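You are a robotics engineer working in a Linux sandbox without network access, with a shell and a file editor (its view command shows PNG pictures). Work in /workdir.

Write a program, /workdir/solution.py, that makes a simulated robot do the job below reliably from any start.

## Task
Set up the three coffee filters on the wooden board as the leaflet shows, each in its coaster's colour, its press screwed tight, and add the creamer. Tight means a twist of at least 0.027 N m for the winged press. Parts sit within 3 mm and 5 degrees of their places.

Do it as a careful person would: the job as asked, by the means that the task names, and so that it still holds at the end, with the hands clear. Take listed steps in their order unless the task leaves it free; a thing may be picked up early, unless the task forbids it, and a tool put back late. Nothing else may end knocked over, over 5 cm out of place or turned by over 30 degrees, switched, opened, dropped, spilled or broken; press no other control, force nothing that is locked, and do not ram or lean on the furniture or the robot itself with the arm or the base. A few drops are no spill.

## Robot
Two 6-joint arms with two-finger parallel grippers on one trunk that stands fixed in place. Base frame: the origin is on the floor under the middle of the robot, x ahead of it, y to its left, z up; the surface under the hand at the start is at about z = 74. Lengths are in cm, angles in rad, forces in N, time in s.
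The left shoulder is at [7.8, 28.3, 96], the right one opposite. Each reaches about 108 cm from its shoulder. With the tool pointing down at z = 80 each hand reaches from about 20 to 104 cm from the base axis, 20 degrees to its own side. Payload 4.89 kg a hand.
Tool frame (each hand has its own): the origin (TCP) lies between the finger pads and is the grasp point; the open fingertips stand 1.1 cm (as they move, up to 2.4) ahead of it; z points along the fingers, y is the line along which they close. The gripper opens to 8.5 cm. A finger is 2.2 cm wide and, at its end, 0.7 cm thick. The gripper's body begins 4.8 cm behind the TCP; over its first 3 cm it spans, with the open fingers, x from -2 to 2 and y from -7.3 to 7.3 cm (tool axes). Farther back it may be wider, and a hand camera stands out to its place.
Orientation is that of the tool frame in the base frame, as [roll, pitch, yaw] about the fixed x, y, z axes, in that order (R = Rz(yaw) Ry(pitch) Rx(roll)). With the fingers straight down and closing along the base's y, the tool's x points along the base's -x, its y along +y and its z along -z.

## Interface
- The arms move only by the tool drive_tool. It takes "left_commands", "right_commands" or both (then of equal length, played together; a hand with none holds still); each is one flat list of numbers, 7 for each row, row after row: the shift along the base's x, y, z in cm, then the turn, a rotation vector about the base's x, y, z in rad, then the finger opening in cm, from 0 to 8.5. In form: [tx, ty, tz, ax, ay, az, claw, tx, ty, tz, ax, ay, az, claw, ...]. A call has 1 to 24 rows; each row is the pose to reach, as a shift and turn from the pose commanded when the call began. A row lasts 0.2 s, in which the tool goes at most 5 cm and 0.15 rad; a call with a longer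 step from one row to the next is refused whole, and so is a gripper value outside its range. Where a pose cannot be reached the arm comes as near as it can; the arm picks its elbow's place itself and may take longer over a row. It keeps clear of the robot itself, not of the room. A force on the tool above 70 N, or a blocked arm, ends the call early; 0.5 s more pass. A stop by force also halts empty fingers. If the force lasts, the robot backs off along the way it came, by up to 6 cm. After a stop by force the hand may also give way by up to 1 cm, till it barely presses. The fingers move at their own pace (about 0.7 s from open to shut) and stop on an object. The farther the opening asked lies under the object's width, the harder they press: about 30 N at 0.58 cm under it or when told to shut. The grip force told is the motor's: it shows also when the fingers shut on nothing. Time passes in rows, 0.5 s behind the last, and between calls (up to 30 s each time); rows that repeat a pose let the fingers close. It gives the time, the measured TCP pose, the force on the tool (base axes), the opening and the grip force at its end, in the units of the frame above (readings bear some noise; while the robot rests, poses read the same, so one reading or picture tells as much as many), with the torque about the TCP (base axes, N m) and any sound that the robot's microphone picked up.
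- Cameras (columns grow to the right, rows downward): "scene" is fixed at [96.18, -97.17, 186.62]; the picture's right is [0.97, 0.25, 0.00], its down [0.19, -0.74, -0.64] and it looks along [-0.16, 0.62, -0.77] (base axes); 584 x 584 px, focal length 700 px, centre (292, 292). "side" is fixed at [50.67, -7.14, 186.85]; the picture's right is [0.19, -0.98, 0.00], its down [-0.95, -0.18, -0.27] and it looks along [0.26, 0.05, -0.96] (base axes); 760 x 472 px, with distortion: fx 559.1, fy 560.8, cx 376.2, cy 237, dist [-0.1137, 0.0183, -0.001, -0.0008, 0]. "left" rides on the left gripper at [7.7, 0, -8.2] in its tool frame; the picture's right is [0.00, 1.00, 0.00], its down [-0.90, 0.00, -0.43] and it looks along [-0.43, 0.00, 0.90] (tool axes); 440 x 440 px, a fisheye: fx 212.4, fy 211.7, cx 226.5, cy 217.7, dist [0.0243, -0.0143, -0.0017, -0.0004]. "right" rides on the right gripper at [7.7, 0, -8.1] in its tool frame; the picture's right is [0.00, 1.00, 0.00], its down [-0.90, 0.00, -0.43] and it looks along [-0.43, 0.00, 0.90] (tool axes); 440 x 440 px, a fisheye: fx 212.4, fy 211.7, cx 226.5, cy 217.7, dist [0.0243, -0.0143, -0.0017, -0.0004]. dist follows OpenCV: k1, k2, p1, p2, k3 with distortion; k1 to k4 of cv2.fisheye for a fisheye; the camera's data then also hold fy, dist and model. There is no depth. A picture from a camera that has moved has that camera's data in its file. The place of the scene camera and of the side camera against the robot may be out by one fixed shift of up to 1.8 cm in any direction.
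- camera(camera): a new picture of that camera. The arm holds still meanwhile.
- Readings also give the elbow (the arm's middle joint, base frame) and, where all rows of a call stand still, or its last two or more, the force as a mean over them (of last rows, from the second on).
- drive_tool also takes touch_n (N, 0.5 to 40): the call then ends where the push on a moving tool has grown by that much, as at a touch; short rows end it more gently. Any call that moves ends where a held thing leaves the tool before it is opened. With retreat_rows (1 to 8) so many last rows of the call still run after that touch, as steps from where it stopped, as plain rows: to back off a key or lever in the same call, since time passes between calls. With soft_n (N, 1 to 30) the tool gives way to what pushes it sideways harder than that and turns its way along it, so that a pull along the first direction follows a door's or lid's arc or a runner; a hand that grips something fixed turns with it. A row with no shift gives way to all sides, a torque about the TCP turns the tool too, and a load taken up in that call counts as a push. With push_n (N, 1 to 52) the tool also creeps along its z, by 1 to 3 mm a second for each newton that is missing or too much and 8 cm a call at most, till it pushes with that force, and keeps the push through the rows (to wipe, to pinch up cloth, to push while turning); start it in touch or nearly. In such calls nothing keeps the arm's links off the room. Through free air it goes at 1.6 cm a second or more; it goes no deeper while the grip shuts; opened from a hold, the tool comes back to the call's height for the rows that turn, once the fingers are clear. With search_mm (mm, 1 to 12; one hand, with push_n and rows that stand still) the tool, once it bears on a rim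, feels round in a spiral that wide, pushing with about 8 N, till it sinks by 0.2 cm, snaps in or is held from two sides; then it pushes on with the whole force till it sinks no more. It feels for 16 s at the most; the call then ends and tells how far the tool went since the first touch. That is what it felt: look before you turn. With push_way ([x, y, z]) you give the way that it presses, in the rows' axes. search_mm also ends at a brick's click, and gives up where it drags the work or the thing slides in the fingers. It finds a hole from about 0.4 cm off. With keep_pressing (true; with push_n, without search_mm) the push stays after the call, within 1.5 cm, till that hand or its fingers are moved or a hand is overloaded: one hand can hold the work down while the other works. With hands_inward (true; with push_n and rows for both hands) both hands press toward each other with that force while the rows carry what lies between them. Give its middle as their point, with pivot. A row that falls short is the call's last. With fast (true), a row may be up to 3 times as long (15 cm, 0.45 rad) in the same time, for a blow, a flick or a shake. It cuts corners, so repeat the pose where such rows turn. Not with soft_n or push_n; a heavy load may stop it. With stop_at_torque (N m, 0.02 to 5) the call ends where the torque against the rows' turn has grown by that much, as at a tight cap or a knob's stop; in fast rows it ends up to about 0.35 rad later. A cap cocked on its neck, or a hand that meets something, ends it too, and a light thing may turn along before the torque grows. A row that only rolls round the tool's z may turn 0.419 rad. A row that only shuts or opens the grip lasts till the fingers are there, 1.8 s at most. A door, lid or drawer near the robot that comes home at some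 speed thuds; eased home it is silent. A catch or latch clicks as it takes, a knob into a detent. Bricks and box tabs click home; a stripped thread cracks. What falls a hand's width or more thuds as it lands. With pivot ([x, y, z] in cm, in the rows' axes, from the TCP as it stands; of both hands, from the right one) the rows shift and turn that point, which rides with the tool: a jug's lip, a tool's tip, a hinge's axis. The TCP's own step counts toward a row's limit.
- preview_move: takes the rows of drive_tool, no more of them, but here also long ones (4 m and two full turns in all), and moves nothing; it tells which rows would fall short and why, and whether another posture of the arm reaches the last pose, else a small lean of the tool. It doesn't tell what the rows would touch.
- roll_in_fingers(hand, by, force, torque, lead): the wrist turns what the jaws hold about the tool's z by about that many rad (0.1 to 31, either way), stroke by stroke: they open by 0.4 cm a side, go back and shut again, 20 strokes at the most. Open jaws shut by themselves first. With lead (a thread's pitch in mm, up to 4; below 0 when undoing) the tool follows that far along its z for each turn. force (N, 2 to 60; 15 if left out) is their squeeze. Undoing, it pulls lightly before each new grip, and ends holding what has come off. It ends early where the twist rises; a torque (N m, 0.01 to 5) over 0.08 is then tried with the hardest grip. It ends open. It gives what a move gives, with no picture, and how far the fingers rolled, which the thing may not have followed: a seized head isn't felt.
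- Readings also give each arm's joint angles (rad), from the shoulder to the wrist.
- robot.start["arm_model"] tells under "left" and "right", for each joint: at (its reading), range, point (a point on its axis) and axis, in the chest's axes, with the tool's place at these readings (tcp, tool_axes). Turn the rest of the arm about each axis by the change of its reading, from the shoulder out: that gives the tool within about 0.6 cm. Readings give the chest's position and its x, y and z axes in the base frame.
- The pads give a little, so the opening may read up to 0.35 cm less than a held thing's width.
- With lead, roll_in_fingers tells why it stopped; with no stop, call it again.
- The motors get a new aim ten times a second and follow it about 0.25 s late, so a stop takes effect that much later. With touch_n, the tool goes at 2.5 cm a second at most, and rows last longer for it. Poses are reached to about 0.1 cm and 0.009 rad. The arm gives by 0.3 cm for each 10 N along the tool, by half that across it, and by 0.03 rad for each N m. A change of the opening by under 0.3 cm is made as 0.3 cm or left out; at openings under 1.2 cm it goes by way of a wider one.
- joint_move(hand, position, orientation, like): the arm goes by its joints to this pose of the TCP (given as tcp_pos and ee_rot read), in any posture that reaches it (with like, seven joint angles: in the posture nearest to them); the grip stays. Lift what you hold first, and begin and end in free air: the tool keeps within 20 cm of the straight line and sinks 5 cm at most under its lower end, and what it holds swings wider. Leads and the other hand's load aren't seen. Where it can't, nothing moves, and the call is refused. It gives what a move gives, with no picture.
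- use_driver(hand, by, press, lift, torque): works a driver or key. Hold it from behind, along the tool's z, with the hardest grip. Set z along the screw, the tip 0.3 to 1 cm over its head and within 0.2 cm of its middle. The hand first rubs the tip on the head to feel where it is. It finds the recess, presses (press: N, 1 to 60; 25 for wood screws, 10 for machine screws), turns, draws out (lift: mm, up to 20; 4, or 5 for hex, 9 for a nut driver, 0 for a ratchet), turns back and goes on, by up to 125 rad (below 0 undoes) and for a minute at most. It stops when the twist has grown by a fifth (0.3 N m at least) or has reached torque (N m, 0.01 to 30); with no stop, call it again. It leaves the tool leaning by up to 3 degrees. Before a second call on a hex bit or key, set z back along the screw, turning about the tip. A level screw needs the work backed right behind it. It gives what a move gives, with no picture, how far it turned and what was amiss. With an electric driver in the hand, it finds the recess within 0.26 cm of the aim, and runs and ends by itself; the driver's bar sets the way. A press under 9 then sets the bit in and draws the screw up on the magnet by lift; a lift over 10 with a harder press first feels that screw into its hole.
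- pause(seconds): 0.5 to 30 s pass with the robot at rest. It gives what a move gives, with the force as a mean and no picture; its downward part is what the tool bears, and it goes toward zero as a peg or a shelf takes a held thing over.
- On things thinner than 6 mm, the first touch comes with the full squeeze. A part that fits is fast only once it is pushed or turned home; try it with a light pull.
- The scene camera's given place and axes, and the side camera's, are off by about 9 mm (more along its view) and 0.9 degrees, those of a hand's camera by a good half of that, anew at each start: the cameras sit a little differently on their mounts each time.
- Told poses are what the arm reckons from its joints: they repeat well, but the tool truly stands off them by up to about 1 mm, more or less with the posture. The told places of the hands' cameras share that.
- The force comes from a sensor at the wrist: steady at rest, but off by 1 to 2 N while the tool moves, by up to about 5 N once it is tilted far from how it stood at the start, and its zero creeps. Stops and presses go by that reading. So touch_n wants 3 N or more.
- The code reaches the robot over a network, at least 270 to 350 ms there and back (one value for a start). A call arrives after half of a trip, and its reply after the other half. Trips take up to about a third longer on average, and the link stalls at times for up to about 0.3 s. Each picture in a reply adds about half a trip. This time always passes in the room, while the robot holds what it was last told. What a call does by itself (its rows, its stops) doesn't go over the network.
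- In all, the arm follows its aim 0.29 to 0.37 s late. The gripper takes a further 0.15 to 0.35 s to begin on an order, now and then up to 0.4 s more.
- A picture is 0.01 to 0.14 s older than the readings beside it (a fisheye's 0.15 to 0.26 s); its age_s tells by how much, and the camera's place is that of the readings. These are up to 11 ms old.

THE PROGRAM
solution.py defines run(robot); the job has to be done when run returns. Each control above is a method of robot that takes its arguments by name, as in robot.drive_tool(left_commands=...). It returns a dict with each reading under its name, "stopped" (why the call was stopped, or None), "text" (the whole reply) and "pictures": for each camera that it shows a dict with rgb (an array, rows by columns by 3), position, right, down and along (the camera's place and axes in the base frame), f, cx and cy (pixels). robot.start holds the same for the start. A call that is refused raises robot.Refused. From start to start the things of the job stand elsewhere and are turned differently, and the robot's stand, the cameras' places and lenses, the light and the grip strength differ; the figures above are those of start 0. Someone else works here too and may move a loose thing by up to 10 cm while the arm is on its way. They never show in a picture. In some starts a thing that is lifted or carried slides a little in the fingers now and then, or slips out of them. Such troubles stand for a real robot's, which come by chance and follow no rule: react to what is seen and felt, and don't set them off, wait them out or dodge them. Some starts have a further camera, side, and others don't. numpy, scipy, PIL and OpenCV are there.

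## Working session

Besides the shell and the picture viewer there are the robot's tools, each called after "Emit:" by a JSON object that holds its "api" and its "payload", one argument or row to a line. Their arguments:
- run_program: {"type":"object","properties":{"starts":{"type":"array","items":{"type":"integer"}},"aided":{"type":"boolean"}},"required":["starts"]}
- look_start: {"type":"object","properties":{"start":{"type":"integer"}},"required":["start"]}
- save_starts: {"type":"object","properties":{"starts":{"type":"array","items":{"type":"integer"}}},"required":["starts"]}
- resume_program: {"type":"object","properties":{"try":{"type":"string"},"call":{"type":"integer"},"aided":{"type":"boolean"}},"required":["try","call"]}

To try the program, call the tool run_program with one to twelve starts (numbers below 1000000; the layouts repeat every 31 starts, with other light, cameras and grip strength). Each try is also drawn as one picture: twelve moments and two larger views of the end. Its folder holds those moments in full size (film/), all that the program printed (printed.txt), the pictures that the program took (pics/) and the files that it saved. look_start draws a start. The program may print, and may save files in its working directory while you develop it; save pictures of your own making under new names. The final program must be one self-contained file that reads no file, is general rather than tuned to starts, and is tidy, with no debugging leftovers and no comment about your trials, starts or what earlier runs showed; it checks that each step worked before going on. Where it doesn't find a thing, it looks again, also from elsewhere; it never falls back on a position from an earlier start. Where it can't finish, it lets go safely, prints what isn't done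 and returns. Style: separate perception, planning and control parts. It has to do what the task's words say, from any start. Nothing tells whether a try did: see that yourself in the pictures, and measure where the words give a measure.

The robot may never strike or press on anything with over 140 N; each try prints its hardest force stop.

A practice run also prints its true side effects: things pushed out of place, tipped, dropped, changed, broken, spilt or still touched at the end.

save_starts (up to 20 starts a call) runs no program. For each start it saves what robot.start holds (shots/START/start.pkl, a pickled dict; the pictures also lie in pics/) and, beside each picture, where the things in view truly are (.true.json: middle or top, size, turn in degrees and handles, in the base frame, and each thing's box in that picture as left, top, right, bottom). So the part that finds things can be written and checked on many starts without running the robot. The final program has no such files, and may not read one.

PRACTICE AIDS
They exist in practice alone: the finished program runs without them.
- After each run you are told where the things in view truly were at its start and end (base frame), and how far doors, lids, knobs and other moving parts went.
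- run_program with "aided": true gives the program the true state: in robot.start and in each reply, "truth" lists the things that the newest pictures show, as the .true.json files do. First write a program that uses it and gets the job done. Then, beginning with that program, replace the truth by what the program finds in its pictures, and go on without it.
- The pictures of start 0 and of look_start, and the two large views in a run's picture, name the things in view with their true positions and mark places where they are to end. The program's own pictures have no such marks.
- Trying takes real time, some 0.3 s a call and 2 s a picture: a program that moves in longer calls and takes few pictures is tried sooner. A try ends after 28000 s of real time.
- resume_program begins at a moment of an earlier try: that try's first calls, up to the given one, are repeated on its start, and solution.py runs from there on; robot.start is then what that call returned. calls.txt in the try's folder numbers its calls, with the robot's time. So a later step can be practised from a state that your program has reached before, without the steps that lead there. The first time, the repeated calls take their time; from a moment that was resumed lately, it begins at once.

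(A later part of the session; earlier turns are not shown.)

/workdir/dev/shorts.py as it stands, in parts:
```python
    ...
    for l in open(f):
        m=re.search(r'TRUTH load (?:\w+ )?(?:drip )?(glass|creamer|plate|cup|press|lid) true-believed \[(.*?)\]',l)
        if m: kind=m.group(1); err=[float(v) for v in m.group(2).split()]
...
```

View /workdir/tmp/a.png

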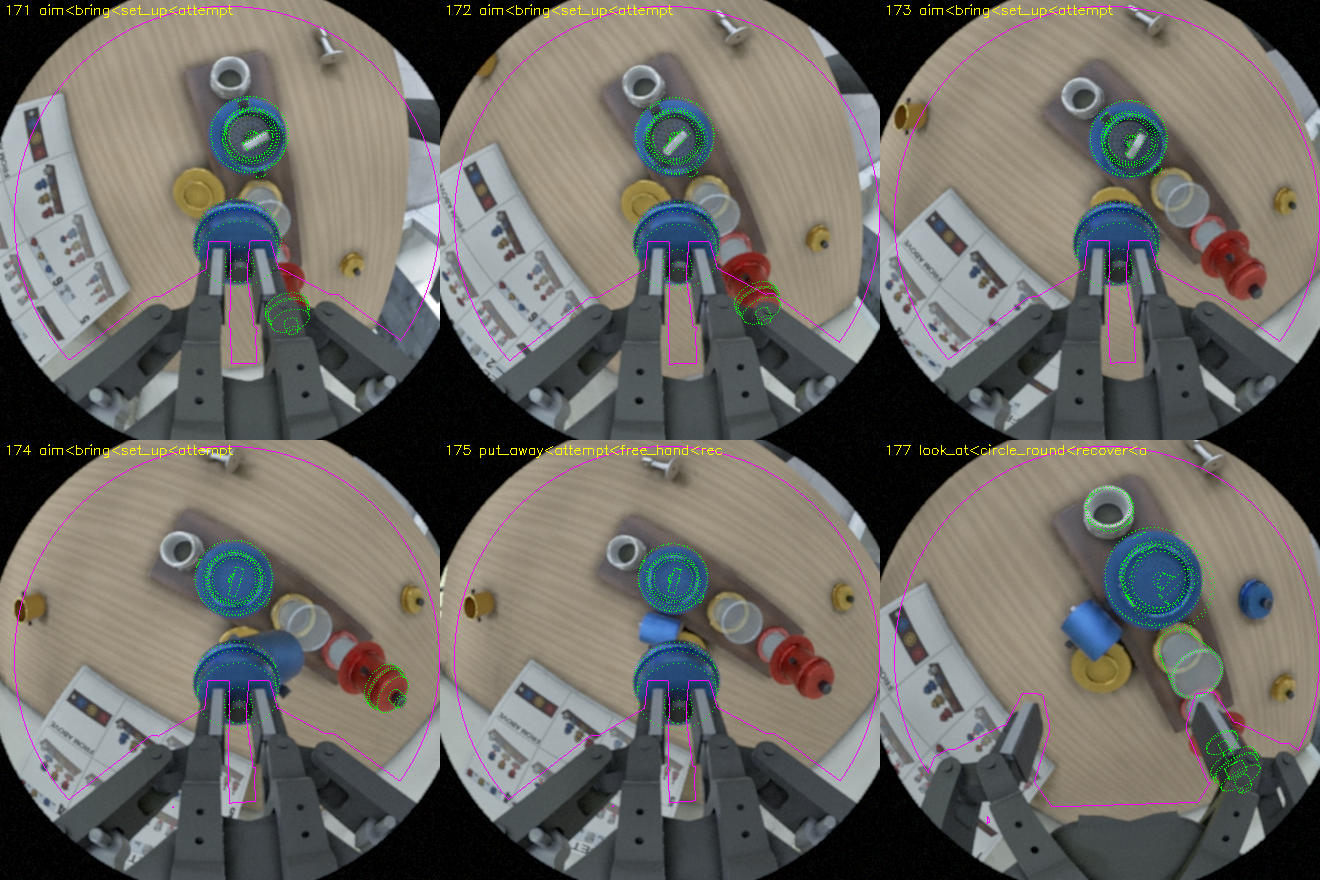

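```bash
cd /workdir && cat dev/shorts.py; python3 dev/shorts.py "02[67]" | cut -c1-900; python3 dev/shorts.py "02[34]" | grep -i lid | cut -c1-900;  grep -A60 "done: the lid of the red" runs/027_start48/trace.txt | grep "STOP\|stopped in\|TRUTH load\|LOAD\|TRUTH regrip" | sed 's/true-believed/t-b/; s/  */ /g' | cut -c1-140
```

```text
import re,sys,glob
from logs import *
K={'glass':GLASS,'creamer':CREAMER,'plate':PLATE,'cup':CUP,'press':PRESS,'lid':LID}
res={}
for f in sorted(glob.glob('/workdir/runs/%s_*/trace.txt'%sys.argv[1])):
    kind=None; hover=None
    for l in open(f):
        m=re.search(r'TRUTH load (?:\w+ )?(?:drip )?(glass|creamer|plate|cup|press|lid) true-believed \[(.*?)\]',l)
        if m: kind=m.group(1); err=[float(v) for v in m.group(2).split()]
        z=re.search(r'\[ *([-\d.]+) +([-\d.]+) +([-\d.]+) *\] \[',l[14:])
        if 'go<bring<set_up' in l: hover=float(z.group(3))
        if 'stopped in' in l and 'bring<set_up' in l and kind:
            k=K[kind]; res.setdefault(kind,[]).append(float(z.group(3))-(hover-k.sink-k.sag-0.6)+err[2])
for k,v in res.items(): print(k,np.sort(v))
glass [-0.08 -0.08 -0.07 -0.07 -0.06 -0.06 -0.05 -0.04 -0.04 -0.04 -0.04 -0.03 -0.03 -0.03 -0.03 -0.02 -0.02 -0.01 -0.01  0.    0.    0.01  0.01  0.02  0.02  0.02  0.02  0.02  0.02  0.03  0.03  0.03  0.03
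  0.04  0.04  0.04  0.04  0.04  0.04  0.05  0.06  0.06  0.07  0.07  0.08  0.09  0.09  0.1   0.1   0.1   1.17]
creamer [-0.06 -0.05 -0.04 -0.04 -0.02 -0.01 -0.   -0.    0.01  0.03  0.03  0.05  0.07  0.07  0.17  0.17  0.56  0.57  0.61  0.66  1.09  1.15]
plate [-0.    0.02  0.03  0.03  0.03  0.04  0.04  0.04  0.04  0.04  0.04  0.05  0.05  0.05  0.05  0.06  0.06  0.06  0.06  0.06  0.06  0.06  0.07  0.07  0.08  0.08  0.08  0.09  0.09  0.1   0.1   0.1   0.1
  0.1   0.1   0.1   0.11  0.11  0.11  0.12  0.12  0.13  0.14  0.15  0.15  0.17  0.2   0.21  2.11]
cup [-0.1  -0.1  -0.07 -0.06 -0.06 -0.06 -0.06 -0.05 -0.05 -0.05 -0.04 -0.03 -0.02 -0.02 -0.02 -0.02 -0.02 -0.02 -0.02 -0.01 -0.01 -0.01 -0.01 -0.01 -0.   -0.    0.    0.    0.    0.01  0.01  0.01  0.01
  0.02  0.02  0.03  0.03  0.03  0.04  0.04  0.04  0.04  0.05  0.07  0.09  0.1   0.1   0.1   0.13  0.52  0.56  0.62  0.63  0.67  0.67  0.68]
press [-0.85 -0.82 -0.82 -0.81 -0.8  -0.8  -0.79 -0.79 -0.78 -0.78 -0.77 -0.77 -0.77 -0.77 -0.77 -0.77 -0.75 -0.75 -0.75 -0.74 -0.74 -0.73 -0.73 -0.73 -0.73 -0.72 -0.72 -0.72 -0.72 -0.71 -0.71 -0.69 -0.67
 -0.66 -0.66 -0.65 -0.64 -0.64 -0.42 -0.19 -0.15 -0.12  0.01  0.02  0.02  0.03  0.04  0.06  0.07]
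lid [-0.06 -0.03 -0.01 -0.01  0.01  0.01  0.02  0.02  0.02  0.02  0.02  0.02  0.03  0.03  0.03  0.03  0.04  0.04  0.05  0.05  0.05  0.05  0.06  0.06  0.06  0.07  0.07  0.07  0.08  0.08  0.09  0.09  0.09
  0.09  0.1   0.1   0.11  0.11  0.12  0.14  0.15  0.15  0.16  0.17  0.17  0.18  0.29  0.3   0.33  0.33  0.4   0.47  0.47  0.49  0.5   0.52  0.53  0.62  0.7 ]
lid [-0.05 -0.02 -0.02 -0.02 -0.01 -0.01 -0.01 -0.01 -0.01 -0.    0.    0.    0.01  0.01  0.01  0.02  0.02  0.02  0.03  0.03  0.03  0.04  0.04  0.04  0.04  0.05  0.05  0.06  0.06  0.07  0.07  0.07  0.08
[ 618 1401.3] TRUTH regrip blue lid t-b [-0.03 -0. -0.05] true [66.9, 38.5, 75.9] tilt 0 / 0.0 yaw 172.0 / 0
[ 622 1409.2] TRUTH regrip blue lid t-b [-0.02 -0.04 -0.05] true [66.9, 38.5, 75.9] tilt 0 / 0.0 yaw 172.0 / 0
[ 627 1424.0] LOAD moved [-0.17 -0.08 -0.12] [ 0. -1.2 0. ]
[ 627 1424.0] TRUTH load blue lid t-b [-0.08 -0.15 -0.14] true [76.3, 0.0, 95.4] tilt 0 / 1.2 yaw -113.0 / 75
[ 632 1435.8] L 10 {'touch_n': 3.0} [72.71 -6.22 93.81] [61. 10. -0.] w 0.8 1.56 30.1 F [ 0.4 -0.8 -0.7] Tz 0.03 stopped in row 5 (left hand
[ 635 1442.3] LOAD moved [-0.07 0.05 0.07] [-0. -0.8 -0. ]
[ 635 1442.3] TRUTH load blue lid t-b [-0.15 -0.13 -0.1 ] true [76.2, -0.1, 95.2] tilt 1 / 0.7 yaw -128.0 / 60
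[ 640 1456.0] L 10 {'touch_n': 3.0} [72.94 -5.79 93.81] [45. 4. -0.] w 0.8 1.56 29.7 F [ 0.8 -0.2 -1.1] Tz 0.02 stopped in row 8 (left hand)
[ 643 1461.5] LOAD moved [-0.04 -0.01 0.09] [ 0. -0.4 0. ]
[ 643 1461.5] TRUTH load blue lid t-b [-0.12 -0.11 0.04] true [78.6, -2.4, 95.3] tilt 0 / 0.5 yaw -144.0 / 44
[ 648 1476.1] L 10 {'touch_n': 3.0} [73.51 -5.49 93.73] [30. -1. -0.] w 0.8 1.56 29.7 F [ 0.4 0.4 -0.6] Tz 0.0 stopped in row 10 (left hand)
[ 651 1481.6] LOAD moved [-0.05 0. -0.03] [ 0. -0.3 0. ]
[ 651 1481.6] TRUTH load blue lid t-b [-0.23 -0.11 0.04] true [78.5, -2.4, 95.4] tilt 2 / 0.3 yaw -159.0 / 30
[ 653 1484.7] LOAD moved [ 0.01 0.02 -0.04] [0. 0. 0.]
[ 653 1484.7] TRUTH load blue lid t-b [-0.18 -0.12 -0.03] true [78.5, -2.4, 98.2] tilt 2 / 0.3 yaw -159.0 / 30
```

```bash
cd /workdir && wc -l src/*.py && cat src/s0_model.py
```

```text
   458 src/s0_model.py
   527 src/s1_perception.py
   522 src/s2_planning.py
   175 src/s3_control.py
   595 src/s4_job.py
   151 src/s9_debug.py
  2428 total
"""Sets up three Vietnamese coffee filters and a creamer on their board.

The program has five parts: models (shapes of the things, the arms and the
workplace), perception, planning, control and the job itself.
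Lengths are in cm and angles in rad; a "frame" is a 4 x 4 pose in the base frame.
"""
import itertools
from collections import Counter, namedtuple
from functools import partial

import cv2
import numpy as np
from scipy.spatial.transform import Rotation

# ============================================================================
# Models
# ============================================================================

SIDES = ("left", "right")
COLOURS = ("red", "gold", "blue")
DEG = np.pi / 180
X, Y, Z = np.eye(3)
DOWN = np.diag([-1.0, 1.0, -1.0])

TABLE = 74.0
BOARD_HEIGHT = 1.8
COASTER_HEIGHT = 1.2

# The workplace, measured from the middle coaster (x ahead, y along the row).
COASTER_PLACES = (10.5, 0.0, -10.5)
CREAMER_PLACE = -18.0
BOARD_SPAN = ((-6.2, 6.2), (-22.5, 17.0))
TABLE_SPAN = ((-32.0, 53.0), (-62.5, 57.5))
RAILING_Y, RAILING_TOP = -65.0, 39.0
LEAFLET_WIDTH, LEAFLET_LENGTH, LEAFLET_FOOT, LEAFLET_LEAN = 42.0, 29.7, 1.0, 30 * DEG


class Trouble(Exception):
    """A step did not work; the job may try it again."""


def shift(x=0.0, y=0.0, z=0.0):
    frame = np.eye(4)
    frame[:3, 3] = x, y, z
    return frame


def turn(vector):
    frame = np.eye(4)
    frame[:3, :3] = Rotation.from_rotvec(vector).as_matrix()
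    return frame


def nudge(step):
    """The frame of a small shift (first three numbers) and turn (last three)."""
    return shift(*step[:3]) @ turn(step[3:6])


def inverse(frame):
    return np.linalg.inv(frame)


def carry(frame, points):
    """Points given in a frame (or in a stack of frames), seen from outside it."""
    return points @ np.swapaxes(frame[..., :3, :3], -1, -2) + frame[..., None, :3, 3]


def unit(vectors):
    return vectors / (np.linalg.norm(vectors, axis=-1, keepdims=True) + 1e-12)


def wrap(angle, period=2 * np.pi):
    return (angle + period / 2) % period - period / 2


def heading(vector):
    return np.arctan2(vector[1], vector[0])


def tilt_of(frame):
    return np.arccos(np.clip(frame[2, 2], -1, 1))


def tool_frames(poses):
    """Frames of tool poses given as (x, y, z, heading, lean, roll)."""
    poses = np.atleast_2d(poses)
    frames = np.tile(np.eye(4), (len(poses), 1, 1))
    frames[:, :3, :3] = Rotation.from_euler("ZYX", poses[:, 3:] * [1, -1, 1]).as_matrix() @ DOWN
    frames[:, :3, 3] = poses[:, :3]
    return frames


def tool_frame(*pose):
    return tool_frames(np.pad(pose, (0, 6 - len(pose))))[0]


def circle(radius, z, count):
    angles = np.linspace(0, 2 * np.pi, count, endpoint=False)
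    return np.column_stack([radius * np.cos(angles), radius * np.sin(angles), np.full(count, z)])


def signed_distance(beyond):
    """The distance from a box, negative inside it, given how far points lie beyond it along each axis."""
    return np.linalg.norm(np.maximum(beyond, 0), axis=-1) + np.minimum(beyond.max(-1), 0)


class Barrel:
    """A cylinder or cone stump about the z axis of its frame, open on top if it has a bore.

    smooth: the heights of those of its ends that show no edge.
    """

    def __init__(self, r0, z0, r1, z1, bore=None, frame=np.eye(4), smooth=()):
        self.r0, self.z0, self.r1, self.z1 = r0, z0, r1, z1
        self.frame, self.back = frame, inverse(frame)
        self.corners = carry(frame, np.vstack([circle(r0, z0, 20), circle(r1, z1, 20)]))
        low, high = self.corners[:20], self.corners[20:]
        profile = [0 * low + low.mean(0), low, high, 0 * high + high.mean(0)]
        self.facets = np.vstack([np.stack([a, np.roll(a, -1, 0), np.roll(b, -1, 0), b], axis=1)
                                 for a, b in zip(profile, profile[1:])])
        rims = [(r0, z0), (r1, z1)] + ([(bore, z1)] if bore else [])
        self.rims = np.vstack([circle(r, z, max(12, int(20 * r))) for r, z in rims if z not in smooth])

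    def outline(self, eye):
        """Points and tangents of the rims and of the two flanks seen from the eye."""
        eye = carry(self.back, eye[None])[0]
        points, tangents = [self.rims], [unit(np.cross(Z, self.rims))]
        slope = (self.r1 - self.r0) / (self.z1 - self.z0)
        cosine = (self.r0 + slope * (eye[2] - self.z0)) / (np.hypot(*eye[:2]) + 1e-9)
        levels = np.arange(self.z0 + 0.25, self.z1 - 0.2, 0.3)[:, None]
        for sign in (-1, 1) if abs(cosine) < 0.9 else ():
            angle = heading(eye) + sign * np.arccos(cosine)
            out = np.array([np.cos(angle), np.sin(angle), 0])
            points.append((self.r0 + slope * (levels - self.z0)) * out + levels * Z)
            tangents.append(np.tile(unit(slope * out + Z), (len(levels), 1)))
        return carry(self.frame, np.vstack(points)), np.vstack(tangents) @ self.frame[:3, :3].T

    def hides(self, points, eye, skin=0.04):
        start = carry(self.back, points)
        way = carry(self.back, eye[None]) - start + 1e-9
        a = (way[:, :2] ** 2).sum(1)
        b = (way[:, :2] * start[:, :2]).sum(1)
        c = (start[:, :2] ** 2).sum(1) - (min(self.r0, self.r1) - skin) ** 2
        root = np.sqrt(np.maximum(b * b - a * c, 0))
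        ends = (np.array([[self.z0 + skin], [self.z1 - skin]]) - start[:, 2]) / way[:, 2]
        enter = np.maximum(np.maximum((-b - root) / a, ends.min(0)), 0)
        return np.minimum((-b + root) / a, ends.max(0)) > enter

    def distances(self, points):
        x, y, z = carry(self.back, points).T
        out = np.hypot(x, y) - np.interp(z, (self.z0, self.z1), (self.r0, self.r1))
        return signed_distance(np.column_stack([out, np.maximum(z - self.z1, self.z0 - z)]))


class Block:
    """A box between two corners."""

    def __init__(self, low, high):
        self.low, self.high = np.array(low), np.array(high)
        self.corners = np.array(list(itertools.product(*zip(low, high))))
        self.facets = self.corners[[[0, 1, 3, 2], [4, 6, 7, 5], [0, 4, 5, 1], [2, 3, 7, 6], [0, 2, 6, 4], [1, 5, 7, 3]]]
        points, tangents = [], []
        for first, second in itertools.combinations(self.corners, 2):
            if np.count_nonzero(second - first) == 1:
                count = max(2, int(np.linalg.norm(second - first) / 0.25))
                points.append(np.linspace(first, second, count + 2)[1:-1])
                tangents.append(np.tile(unit(second - first), (count, 1)))
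        self.edges = np.vstack(points), np.vstack(tangents)

    def outline(self, _eye):
        return self.edges

    def hides(self, points, eye, skin=0.04):
        ends = (np.array([[self.low + skin], [self.high - skin]]) - points) / (eye - points + 1e-9)
        return ends.max(0).min(1) > np.maximum(ends.min(0).max(1), 0)

    def distances(self, points):
        return signed_distance(np.maximum(points - self.high, self.low - points))


class Kind:
    """A shape with its foot at the origin and its axis along z.

    width and band: how thick it is where it is gripped, and between which heights.
    seat: the height of its foot over the table once it is set up.
    sink: how deep it goes into (or over) what bears it.
    sag: how far it can slide down between the pads and still be held.
    """

    def __init__(self, name, solids, width=0.0, band=(0, 0), seat=0.0, sink=0.0):
        self.name, self.solids = name, solids
        self.width, self.band, self.seat, self.sink = width, band, seat, sink
        self.corners = np.vstack([solid.corners for solid in solids])
        self.height = self.corners[:, 2].max()
        self.radius = np.hypot(*self.corners[:, :2].T).max()
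        self.sag = self.height - band[0]

    def outline(self, eye):
        """Edge points that the shape itself does not hide from the eye, and their tangents."""
        points, tangents = map(np.vstack, zip(*(solid.outline(eye) for solid in self.solids)))
        seen = ~np.any([solid.hides(points, eye) for solid in self.solids], axis=0)
        return points[seen], tangents[seen]


KNOBS = [Barrel(0.43, 2.5, 0.43, 3.5, frame=shift(z=3.65) @ turn(Y * angle))
         for angle in (-90 * DEG, 90 * DEG)]
COASTER = Kind("coaster", [Barrel(3.29, 0, 3.29, COASTER_HEIGHT, bore=2.585)])
SMALL_COASTER = Kind("coaster", [Barrel(2.6, 0, 2.6, COASTER_HEIGHT, bore=2.085)])
GLASS = Kind("glass", [Barrel(2.5, 0, 2.85, 7.5, bore=2.6)],
             width=5.64, band=(4.8, 7.5), seat=1.8, sink=1.2)
CREAMER = Kind("creamer", [Barrel(1.8, 0, 2.2, 2.3, smooth=[2.3]), Barrel(2.2, 2.3, 2.25, 4.15, smooth=[2.3]),
                           Barrel(2.22, 4.38, 2.05, 5.05, bore=1.8)],
               width=4.56, band=(2.6, 4.4), seat=1.8, sink=1.2)
PLATE = Kind("drip plate", [Barrel(2.4, 0, 2.4, 0.8), Barrel(4.1, 0.8, 4.1, 0.95),
                            Barrel(2.89, 0.95, 2.89, 1.87, bore=2.64)],
             width=5.8, band=(1.15, 1.87), seat=8.55, sink=0.8)
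CUP = Kind("cup", [Barrel(2.5, 0, 2.53, 5.5, bore=2.32)] + KNOBS,
           width=5.07, band=(3.0, 5.5), seat=9.55, sink=0.9)
PRESS = Kind("press", [Barrel(2.15, 0, 2.15, 0.2), Barrel(0.55, 0.2, 0.55, 1.7), Barrel(0.47, 1.7, 0.47, 3.7),
                       Block((-1.1, -0.3, 3.7), (1.1, 0.3, 5.2))],
             width=0.6, band=(3.9, 5.2), seat=11.8, sink=3.25)
LID = Kind("lid", [Barrel(2.88, 0, 2.88, 0.85), Barrel(2.6, 0.85, 2.42, 2.3),
                   Barrel(0.8, 2.3, 0.8, 3.6), Barrel(0.8, 3.6, 0.55, 3.9)],
           width=1.6, band=(2.55, 3.9), seat=14.3, sink=1.65)
STACK = (GLASS, PLATE, CUP, PRESS, LID)
ALL_PARTS = ([(GLASS, "grey")] * 3 + [(CREAMER, "grey")] + [(PRESS, "grey")] * 3
             + list(itertools.product((PLATE, CUP, LID), COLOURS)))
# The heights of a press's foot over the table where its thread begins and where it ends.
THREAD_START, THREAD_END = 11.1, 10.75


def resting(kind, rotation):
    """The frame of a shape so turned, lying on z = 0 with its middle over the origin."""
    frame = rotation @ shift(z=-kind.height / 2)
    return shift(z=-carry(frame, kind.corners)[:, 2].min()) @ frame


def tipped(kind, tilt, roll=0):
    """The same for a tilt, and a roll about the shape's own axis, in degrees."""
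    return resting(kind, turn(Y * tilt * DEG) @ turn(Z * roll * DEG))


def all_round(rest, degrees=range(0, 360, 15)):
    return [turn(Z * angle * DEG) @ rest for angle in degrees]


# Groups of ways in which each kind rests on the table: as it is laid out, and after a fall.
UPRIGHT = np.eye(4)
RESTS = {kind: [[UPRIGHT]] for kind in (GLASS, CREAMER, PLATE, CUP, LID)}
RESTS[PRESS] = [all_round(tipped(PRESS, 101.5)) + all_round(tipped(PRESS, 109.8, 90)),
                all_round(UPRIGHT, range(0, 180, 30))]
FALLEN = {GLASS: [all_round(tipped(GLASS, 87.3)), [tipped(GLASS, 180)]],
          CREAMER: [all_round(tipped(CREAMER, 85.3))],
          PLATE: [[tipped(PLATE, 180)]],
          CUP: [all_round(tipped(CUP, 90, 90)), [tipped(CUP, 180)]],
          PRESS: [],
          LID: [all_round(tipped(LID, 139.5)), all_round(tipped(LID, 107.6))]}


def odd_rests(kind, floor):
    """Groups of ways in which a part may lean on something, with its lowest point at that height."""
    rolls = (0, 90) if kind is PRESS else (90,)
    return [all_round(shift(z=floor) @ tipped(kind, tilt, roll), range(0, 360, 20) if tilt % 180 else [0])
            for tilt in range(0, 181, 15) for roll in rolls]


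class Part:
    """One loose thing; colour is "grey" for those that belong to no set."""

    def __init__(self, kind, colour, frame):
        self.kind, self.colour, self.frame = kind, colour, frame
        self.placed = False

    def __str__(self):
        return self.kind.name if self.colour == "grey" else f"{self.colour} {self.kind.name}"

    @property
    def middle(self):
        return (self.frame @ shift(z=self.kind.height / 2))[:3, 3]

    @property
    def upright(self):
        return tilt_of(self.frame) < 20 * DEG

    @property
    def lying(self):
        return 20 * DEG <= tilt_of(self.frame) < 165 * DEG

    @property
    def floor(self):
        """The height over the table of its lowest point."""
        return carry(self.frame, self.kind.corners)[:, 2].min() - TABLE

    @property
    def on_table(self):
        return self.floor < 0.5

    @property
    def bearing(self):
        """The heading of its axis if it lies, else of its knobs or wing."""
        return heading(self.frame[:, 2 if self.lying else 0])

    def distances(self, points):
        local = carry(inverse(self.frame), points)
        return np.min([solid.distances(local) for solid in self.kind.solids], axis=0)


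def rest_of(part):
    """A part's frame as if its middle were over the origin of the table."""
    return shift(*-part.middle[:2], -TABLE) @ part.frame


class World:
    """What is known of the table: frames of the board and the leaflet, and the parts."""

    def __init__(self):
        self.board = None
        self.colours = None
        self.leaflet = None
        self.parts = []

    def coaster(self, colour):
        """The frame on the table under the coaster of that colour; "grey" is the creamer's."""
        return self.board @ shift(y=CREAMER_PLACE if colour == "grey"
                                  else COASTER_PLACES[self.colours.index(colour)])

    def ring(self, colour):
        """The coaster of that colour itself."""
        return Part(SMALL_COASTER if colour == "grey" else COASTER, colour,
                    self.coaster(colour) @ shift(z=BOARD_HEIGHT))

    def floors(self, spot):
        """The heights over the table at which a part near the spot may have come to rest."""
        local = carry(inverse(self.board), np.array([[*spot, TABLE]]))[0, :2]
        low, high = np.transpose(BOARD_SPAN)
        found = {0.0}
        if ((local > low - 3) & (local < high + 3)).all():
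            found |= {BOARD_HEIGHT, BOARD_HEIGHT + COASTER_HEIGHT}
        tops = [part.floor + part.kind.height for part in self.parts if np.linalg.norm(part.middle[:2] - spot) < 6]
        if tops:
            found |= {max(0.0, max(tops) - depth) for depth in (0.0, 1.5, 3.0)}
        return found

    def missing(self):
        """The (kind, colour) of the parts whose places are not known."""
        return list((Counter(ALL_PARTS) - Counter((part.kind, part.colour) for part in self.parts)).elements())

    def forget(self, part):
        self.parts = [other for other in self.parts if other is not part]

    def loose(self, kind, colour):
        return [part for part in self.parts if part.kind is kind and not part.placed and part.colour in (colour, "grey")]

    def below(self, part):
        """The set-up parts of the stack that this one is on."""
        return tuple(other for other in self.parts if other.placed and other is not part
                     and np.linalg.norm((other.middle - part.middle)[:2]) < 3.0)

    def lies_on(self, colour):
        """The loose parts that lie on the coaster of that colour or on its stack."""
        return [part for part in self.parts if not part.placed
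                and np.linalg.norm(part.middle[:2] - self.coaster(colour)[:2, 3]) < COASTER.radius]

    def board_clouds(self):
        """The board, as small convex clouds of points."""
        (front, back), (right, left) = BOARD_SPAN
        cuts = np.linspace(right, left, 7)
        return [carry(self.board, np.array(list(itertools.product((front, 0, back), ends, (0, BOARD_HEIGHT + 0.4)))))
                for ends in zip(cuts, cuts[1:])]

    def leaflet_clouds(self):
        """The same for the leaflet with its stand."""
        if self.leaflet is None:
            return []
        cuts, ups = np.linspace(-0.5, 0.5, 7) * (LEAFLET_WIDTH + 1), np.linspace(-1.5, LEAFLET_LENGTH, 6)
        face = [(up * np.sin(LEAFLET_LEAN), LEAFLET_FOOT + up * np.cos(LEAFLET_LEAN)) for up in ups]
        return [carry(self.leaflet, np.array([(x, y, z) for y in ends for x, z in (*strip, (20.0, 0.0))]))
                for ends in zip(cuts, cuts[1:]) for strip in zip(face, face[1:])]


def fingertip(width):
    """How far the fingertips stand ahead of the TCP at this opening."""
    return 1.11 + 5.8 * (np.sqrt(1 - (0.641 - (8.5 - width) / 11.4) ** 2) - 0.7675)


Piece = namedtuple("Piece", "centres radius finger")


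def hand_pieces(width):
    """The gripper in its tool frame, as convex clusters of equal spheres."""
    tip, half = fingertip(width), width / 2
    swing = 0.8 * (1 - width / 8.5) - 0.12
    crank = (3.06 + 3.17 * np.cos(swing), -8.34 + 3.17 * np.sin(swing))
    knuckle, hinge = (half + 2.57, tip - 5.1), (half + 0.77, tip - 4.45)
    pad = list(itertools.product((half, half + 0.75), tip - np.linspace(0, 3.75, 4)))
    links = [(pad, (-1.1, 0, 1.1), 0.0, True),
             ([(half + 0.6, tip - 3.0), hinge, knuckle], (-0.8, 0.8), 0.6, True),
             (np.linspace(knuckle, crank, 3), (-0.6, 0.6), 0.9, False),
             ([crank, (3.06, -8.34)], (0,), 1.4, False),
             (np.linspace(hinge, (1.32, -7.74), 3), (-1.3, 1.3), 0.7, False)]
    pieces = [Piece(np.array([(x, sign * y, z) for x in xs for y, z in profile]), radius, finger)
              for sign in (-1, 1) for profile, xs, radius, finger in links]
    bodies = [(list(itertools.product((-1.2, 1.2), (-1.8, 1.8), [-7.7])), 2.6),
              ([(0, 0, -11.2), (0, 0, -14.2)], 4.4), ([(8.6, 0, -10.0), (5.0, 0, -12.5)], 3.2), ([(-5.5, 0, -11.0)], 3.2)]
    return pieces + [Piece(np.array(centres, float), radius, False) for centres, radius in bodies]


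class Arm:
    """Closed-form kinematics of one arm, elbow up; the right arm mirrors the left."""

    BASE = np.array([6.0, 42.0, 96.0])
    UPPER, FORE, WRIST_SIDE, WRIST_DROP, TOOL = 42.5, 39.22, 13.35, 10.0, 24.2
    LOW = np.array([-2.9, -1.6, 0.16, -1.1, 0.3, -2.98])
    HIGH = np.array([2.9, 1.9, 2.8, 4.7, 2.84, 2.98])
    # Sphere radii: upper arm and elbow, forearm, wrist.
    RADII = np.repeat([6.5, 4.5, 4.8], [6, 9, 10])
    WRIST = 15

    def __init__(self, side):
        self.sign = 1 if side == "left" else -1

    def solve(self, frames):
        """Per tool frame: its margin to the joint limits, the heading that has
        the last joint in mid range, and the centres of the arm's spheres."""
        mirror = np.array([1.0, self.sign, 1.0])
        along, across = frames[:, :3, 2] * mirror, frames[:, :3, 0] * mirror
        wrist = frames[:, :3, 3] * mirror - self.TOOL * along
        reach = (wrist - self.BASE).T
        swing = heading(reach) + np.arcsin(np.minimum(self.WRIST_SIDE / np.hypot(*reach[:2]), 1))
        out = np.column_stack([np.cos(swing), np.sin(swing), 0 * swing])
        aside = np.cross(Z, out)
        link = unit(np.cross(along, aside))
        end = wrist - self.WRIST_DROP * link
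        far, high = ((end - self.BASE) * out).sum(1), end[:, 2] - self.BASE[2]
        cosine = (far ** 2 + high ** 2 - self.UPPER ** 2 - self.FORE ** 2) / (2 * self.UPPER * self.FORE)
        bend = np.arccos(np.clip(cosine, -1, 1))
        pitch = np.arctan2(far, high) - np.arctan2(self.FORE * np.sin(bend), self.UPPER + self.FORE * np.cos(bend))
        nod = pitch + bend - np.arctan2(-link[:, 2], (link * out).sum(1))
        roll = np.arctan2((across * np.cross(along, link)).sum(1), -(across * link).sum(1))
        joints = np.column_stack([swing, pitch, bend, nod, np.arccos(-(along * aside).sum(1)), roll])
        margin = np.minimum(joints - self.LOW, self.HIGH - joints).min(1)
        margin = np.where(cosine > 1, margin - (cosine - 1), margin)
        elbow = self.BASE + self.UPPER * (np.sin(pitch)[:, None] * out + np.cos(pitch)[:, None] * Z)
        chain = [(self.BASE - 13.8 * aside + 0.3 * (elbow - self.BASE), elbow - 13.8 * aside, 5), (elbow - 6 * aside,) * 2 + (1,),
                 (elbow - 0.7 * aside, end + 12.65 * aside, 9), (end + 15 * aside, end + 4 * aside, 4),
                 (end - 2.3 * link, wrist - 4 * link, 3), (wrist - 2.3 * along, wrist + 6 * along, 3)]
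        centres = np.concatenate([np.linspace(a, b, count, axis=1) for a, b, count in chain], axis=1)
        return margin, self.sign * (swing + roll), centres * mirror

    def poses(self, frames):
        """Tool frames as (x, y, z, heading, lean, roll), the heading unwound as the wrist has it."""
        angles = Rotation.from_matrix(frames[:, :3, :3] @ DOWN).as_euler("ZYX") * [1, -1, 1]
        unwound = self.solve(frames)[1]
        angles[:, 0] = unwound + wrap(angles[:, 0] - unwound)
        return np.column_stack([frames[:, :3, 3], angles])


ARMS = {side: Arm(side) for side in SIDES}
```

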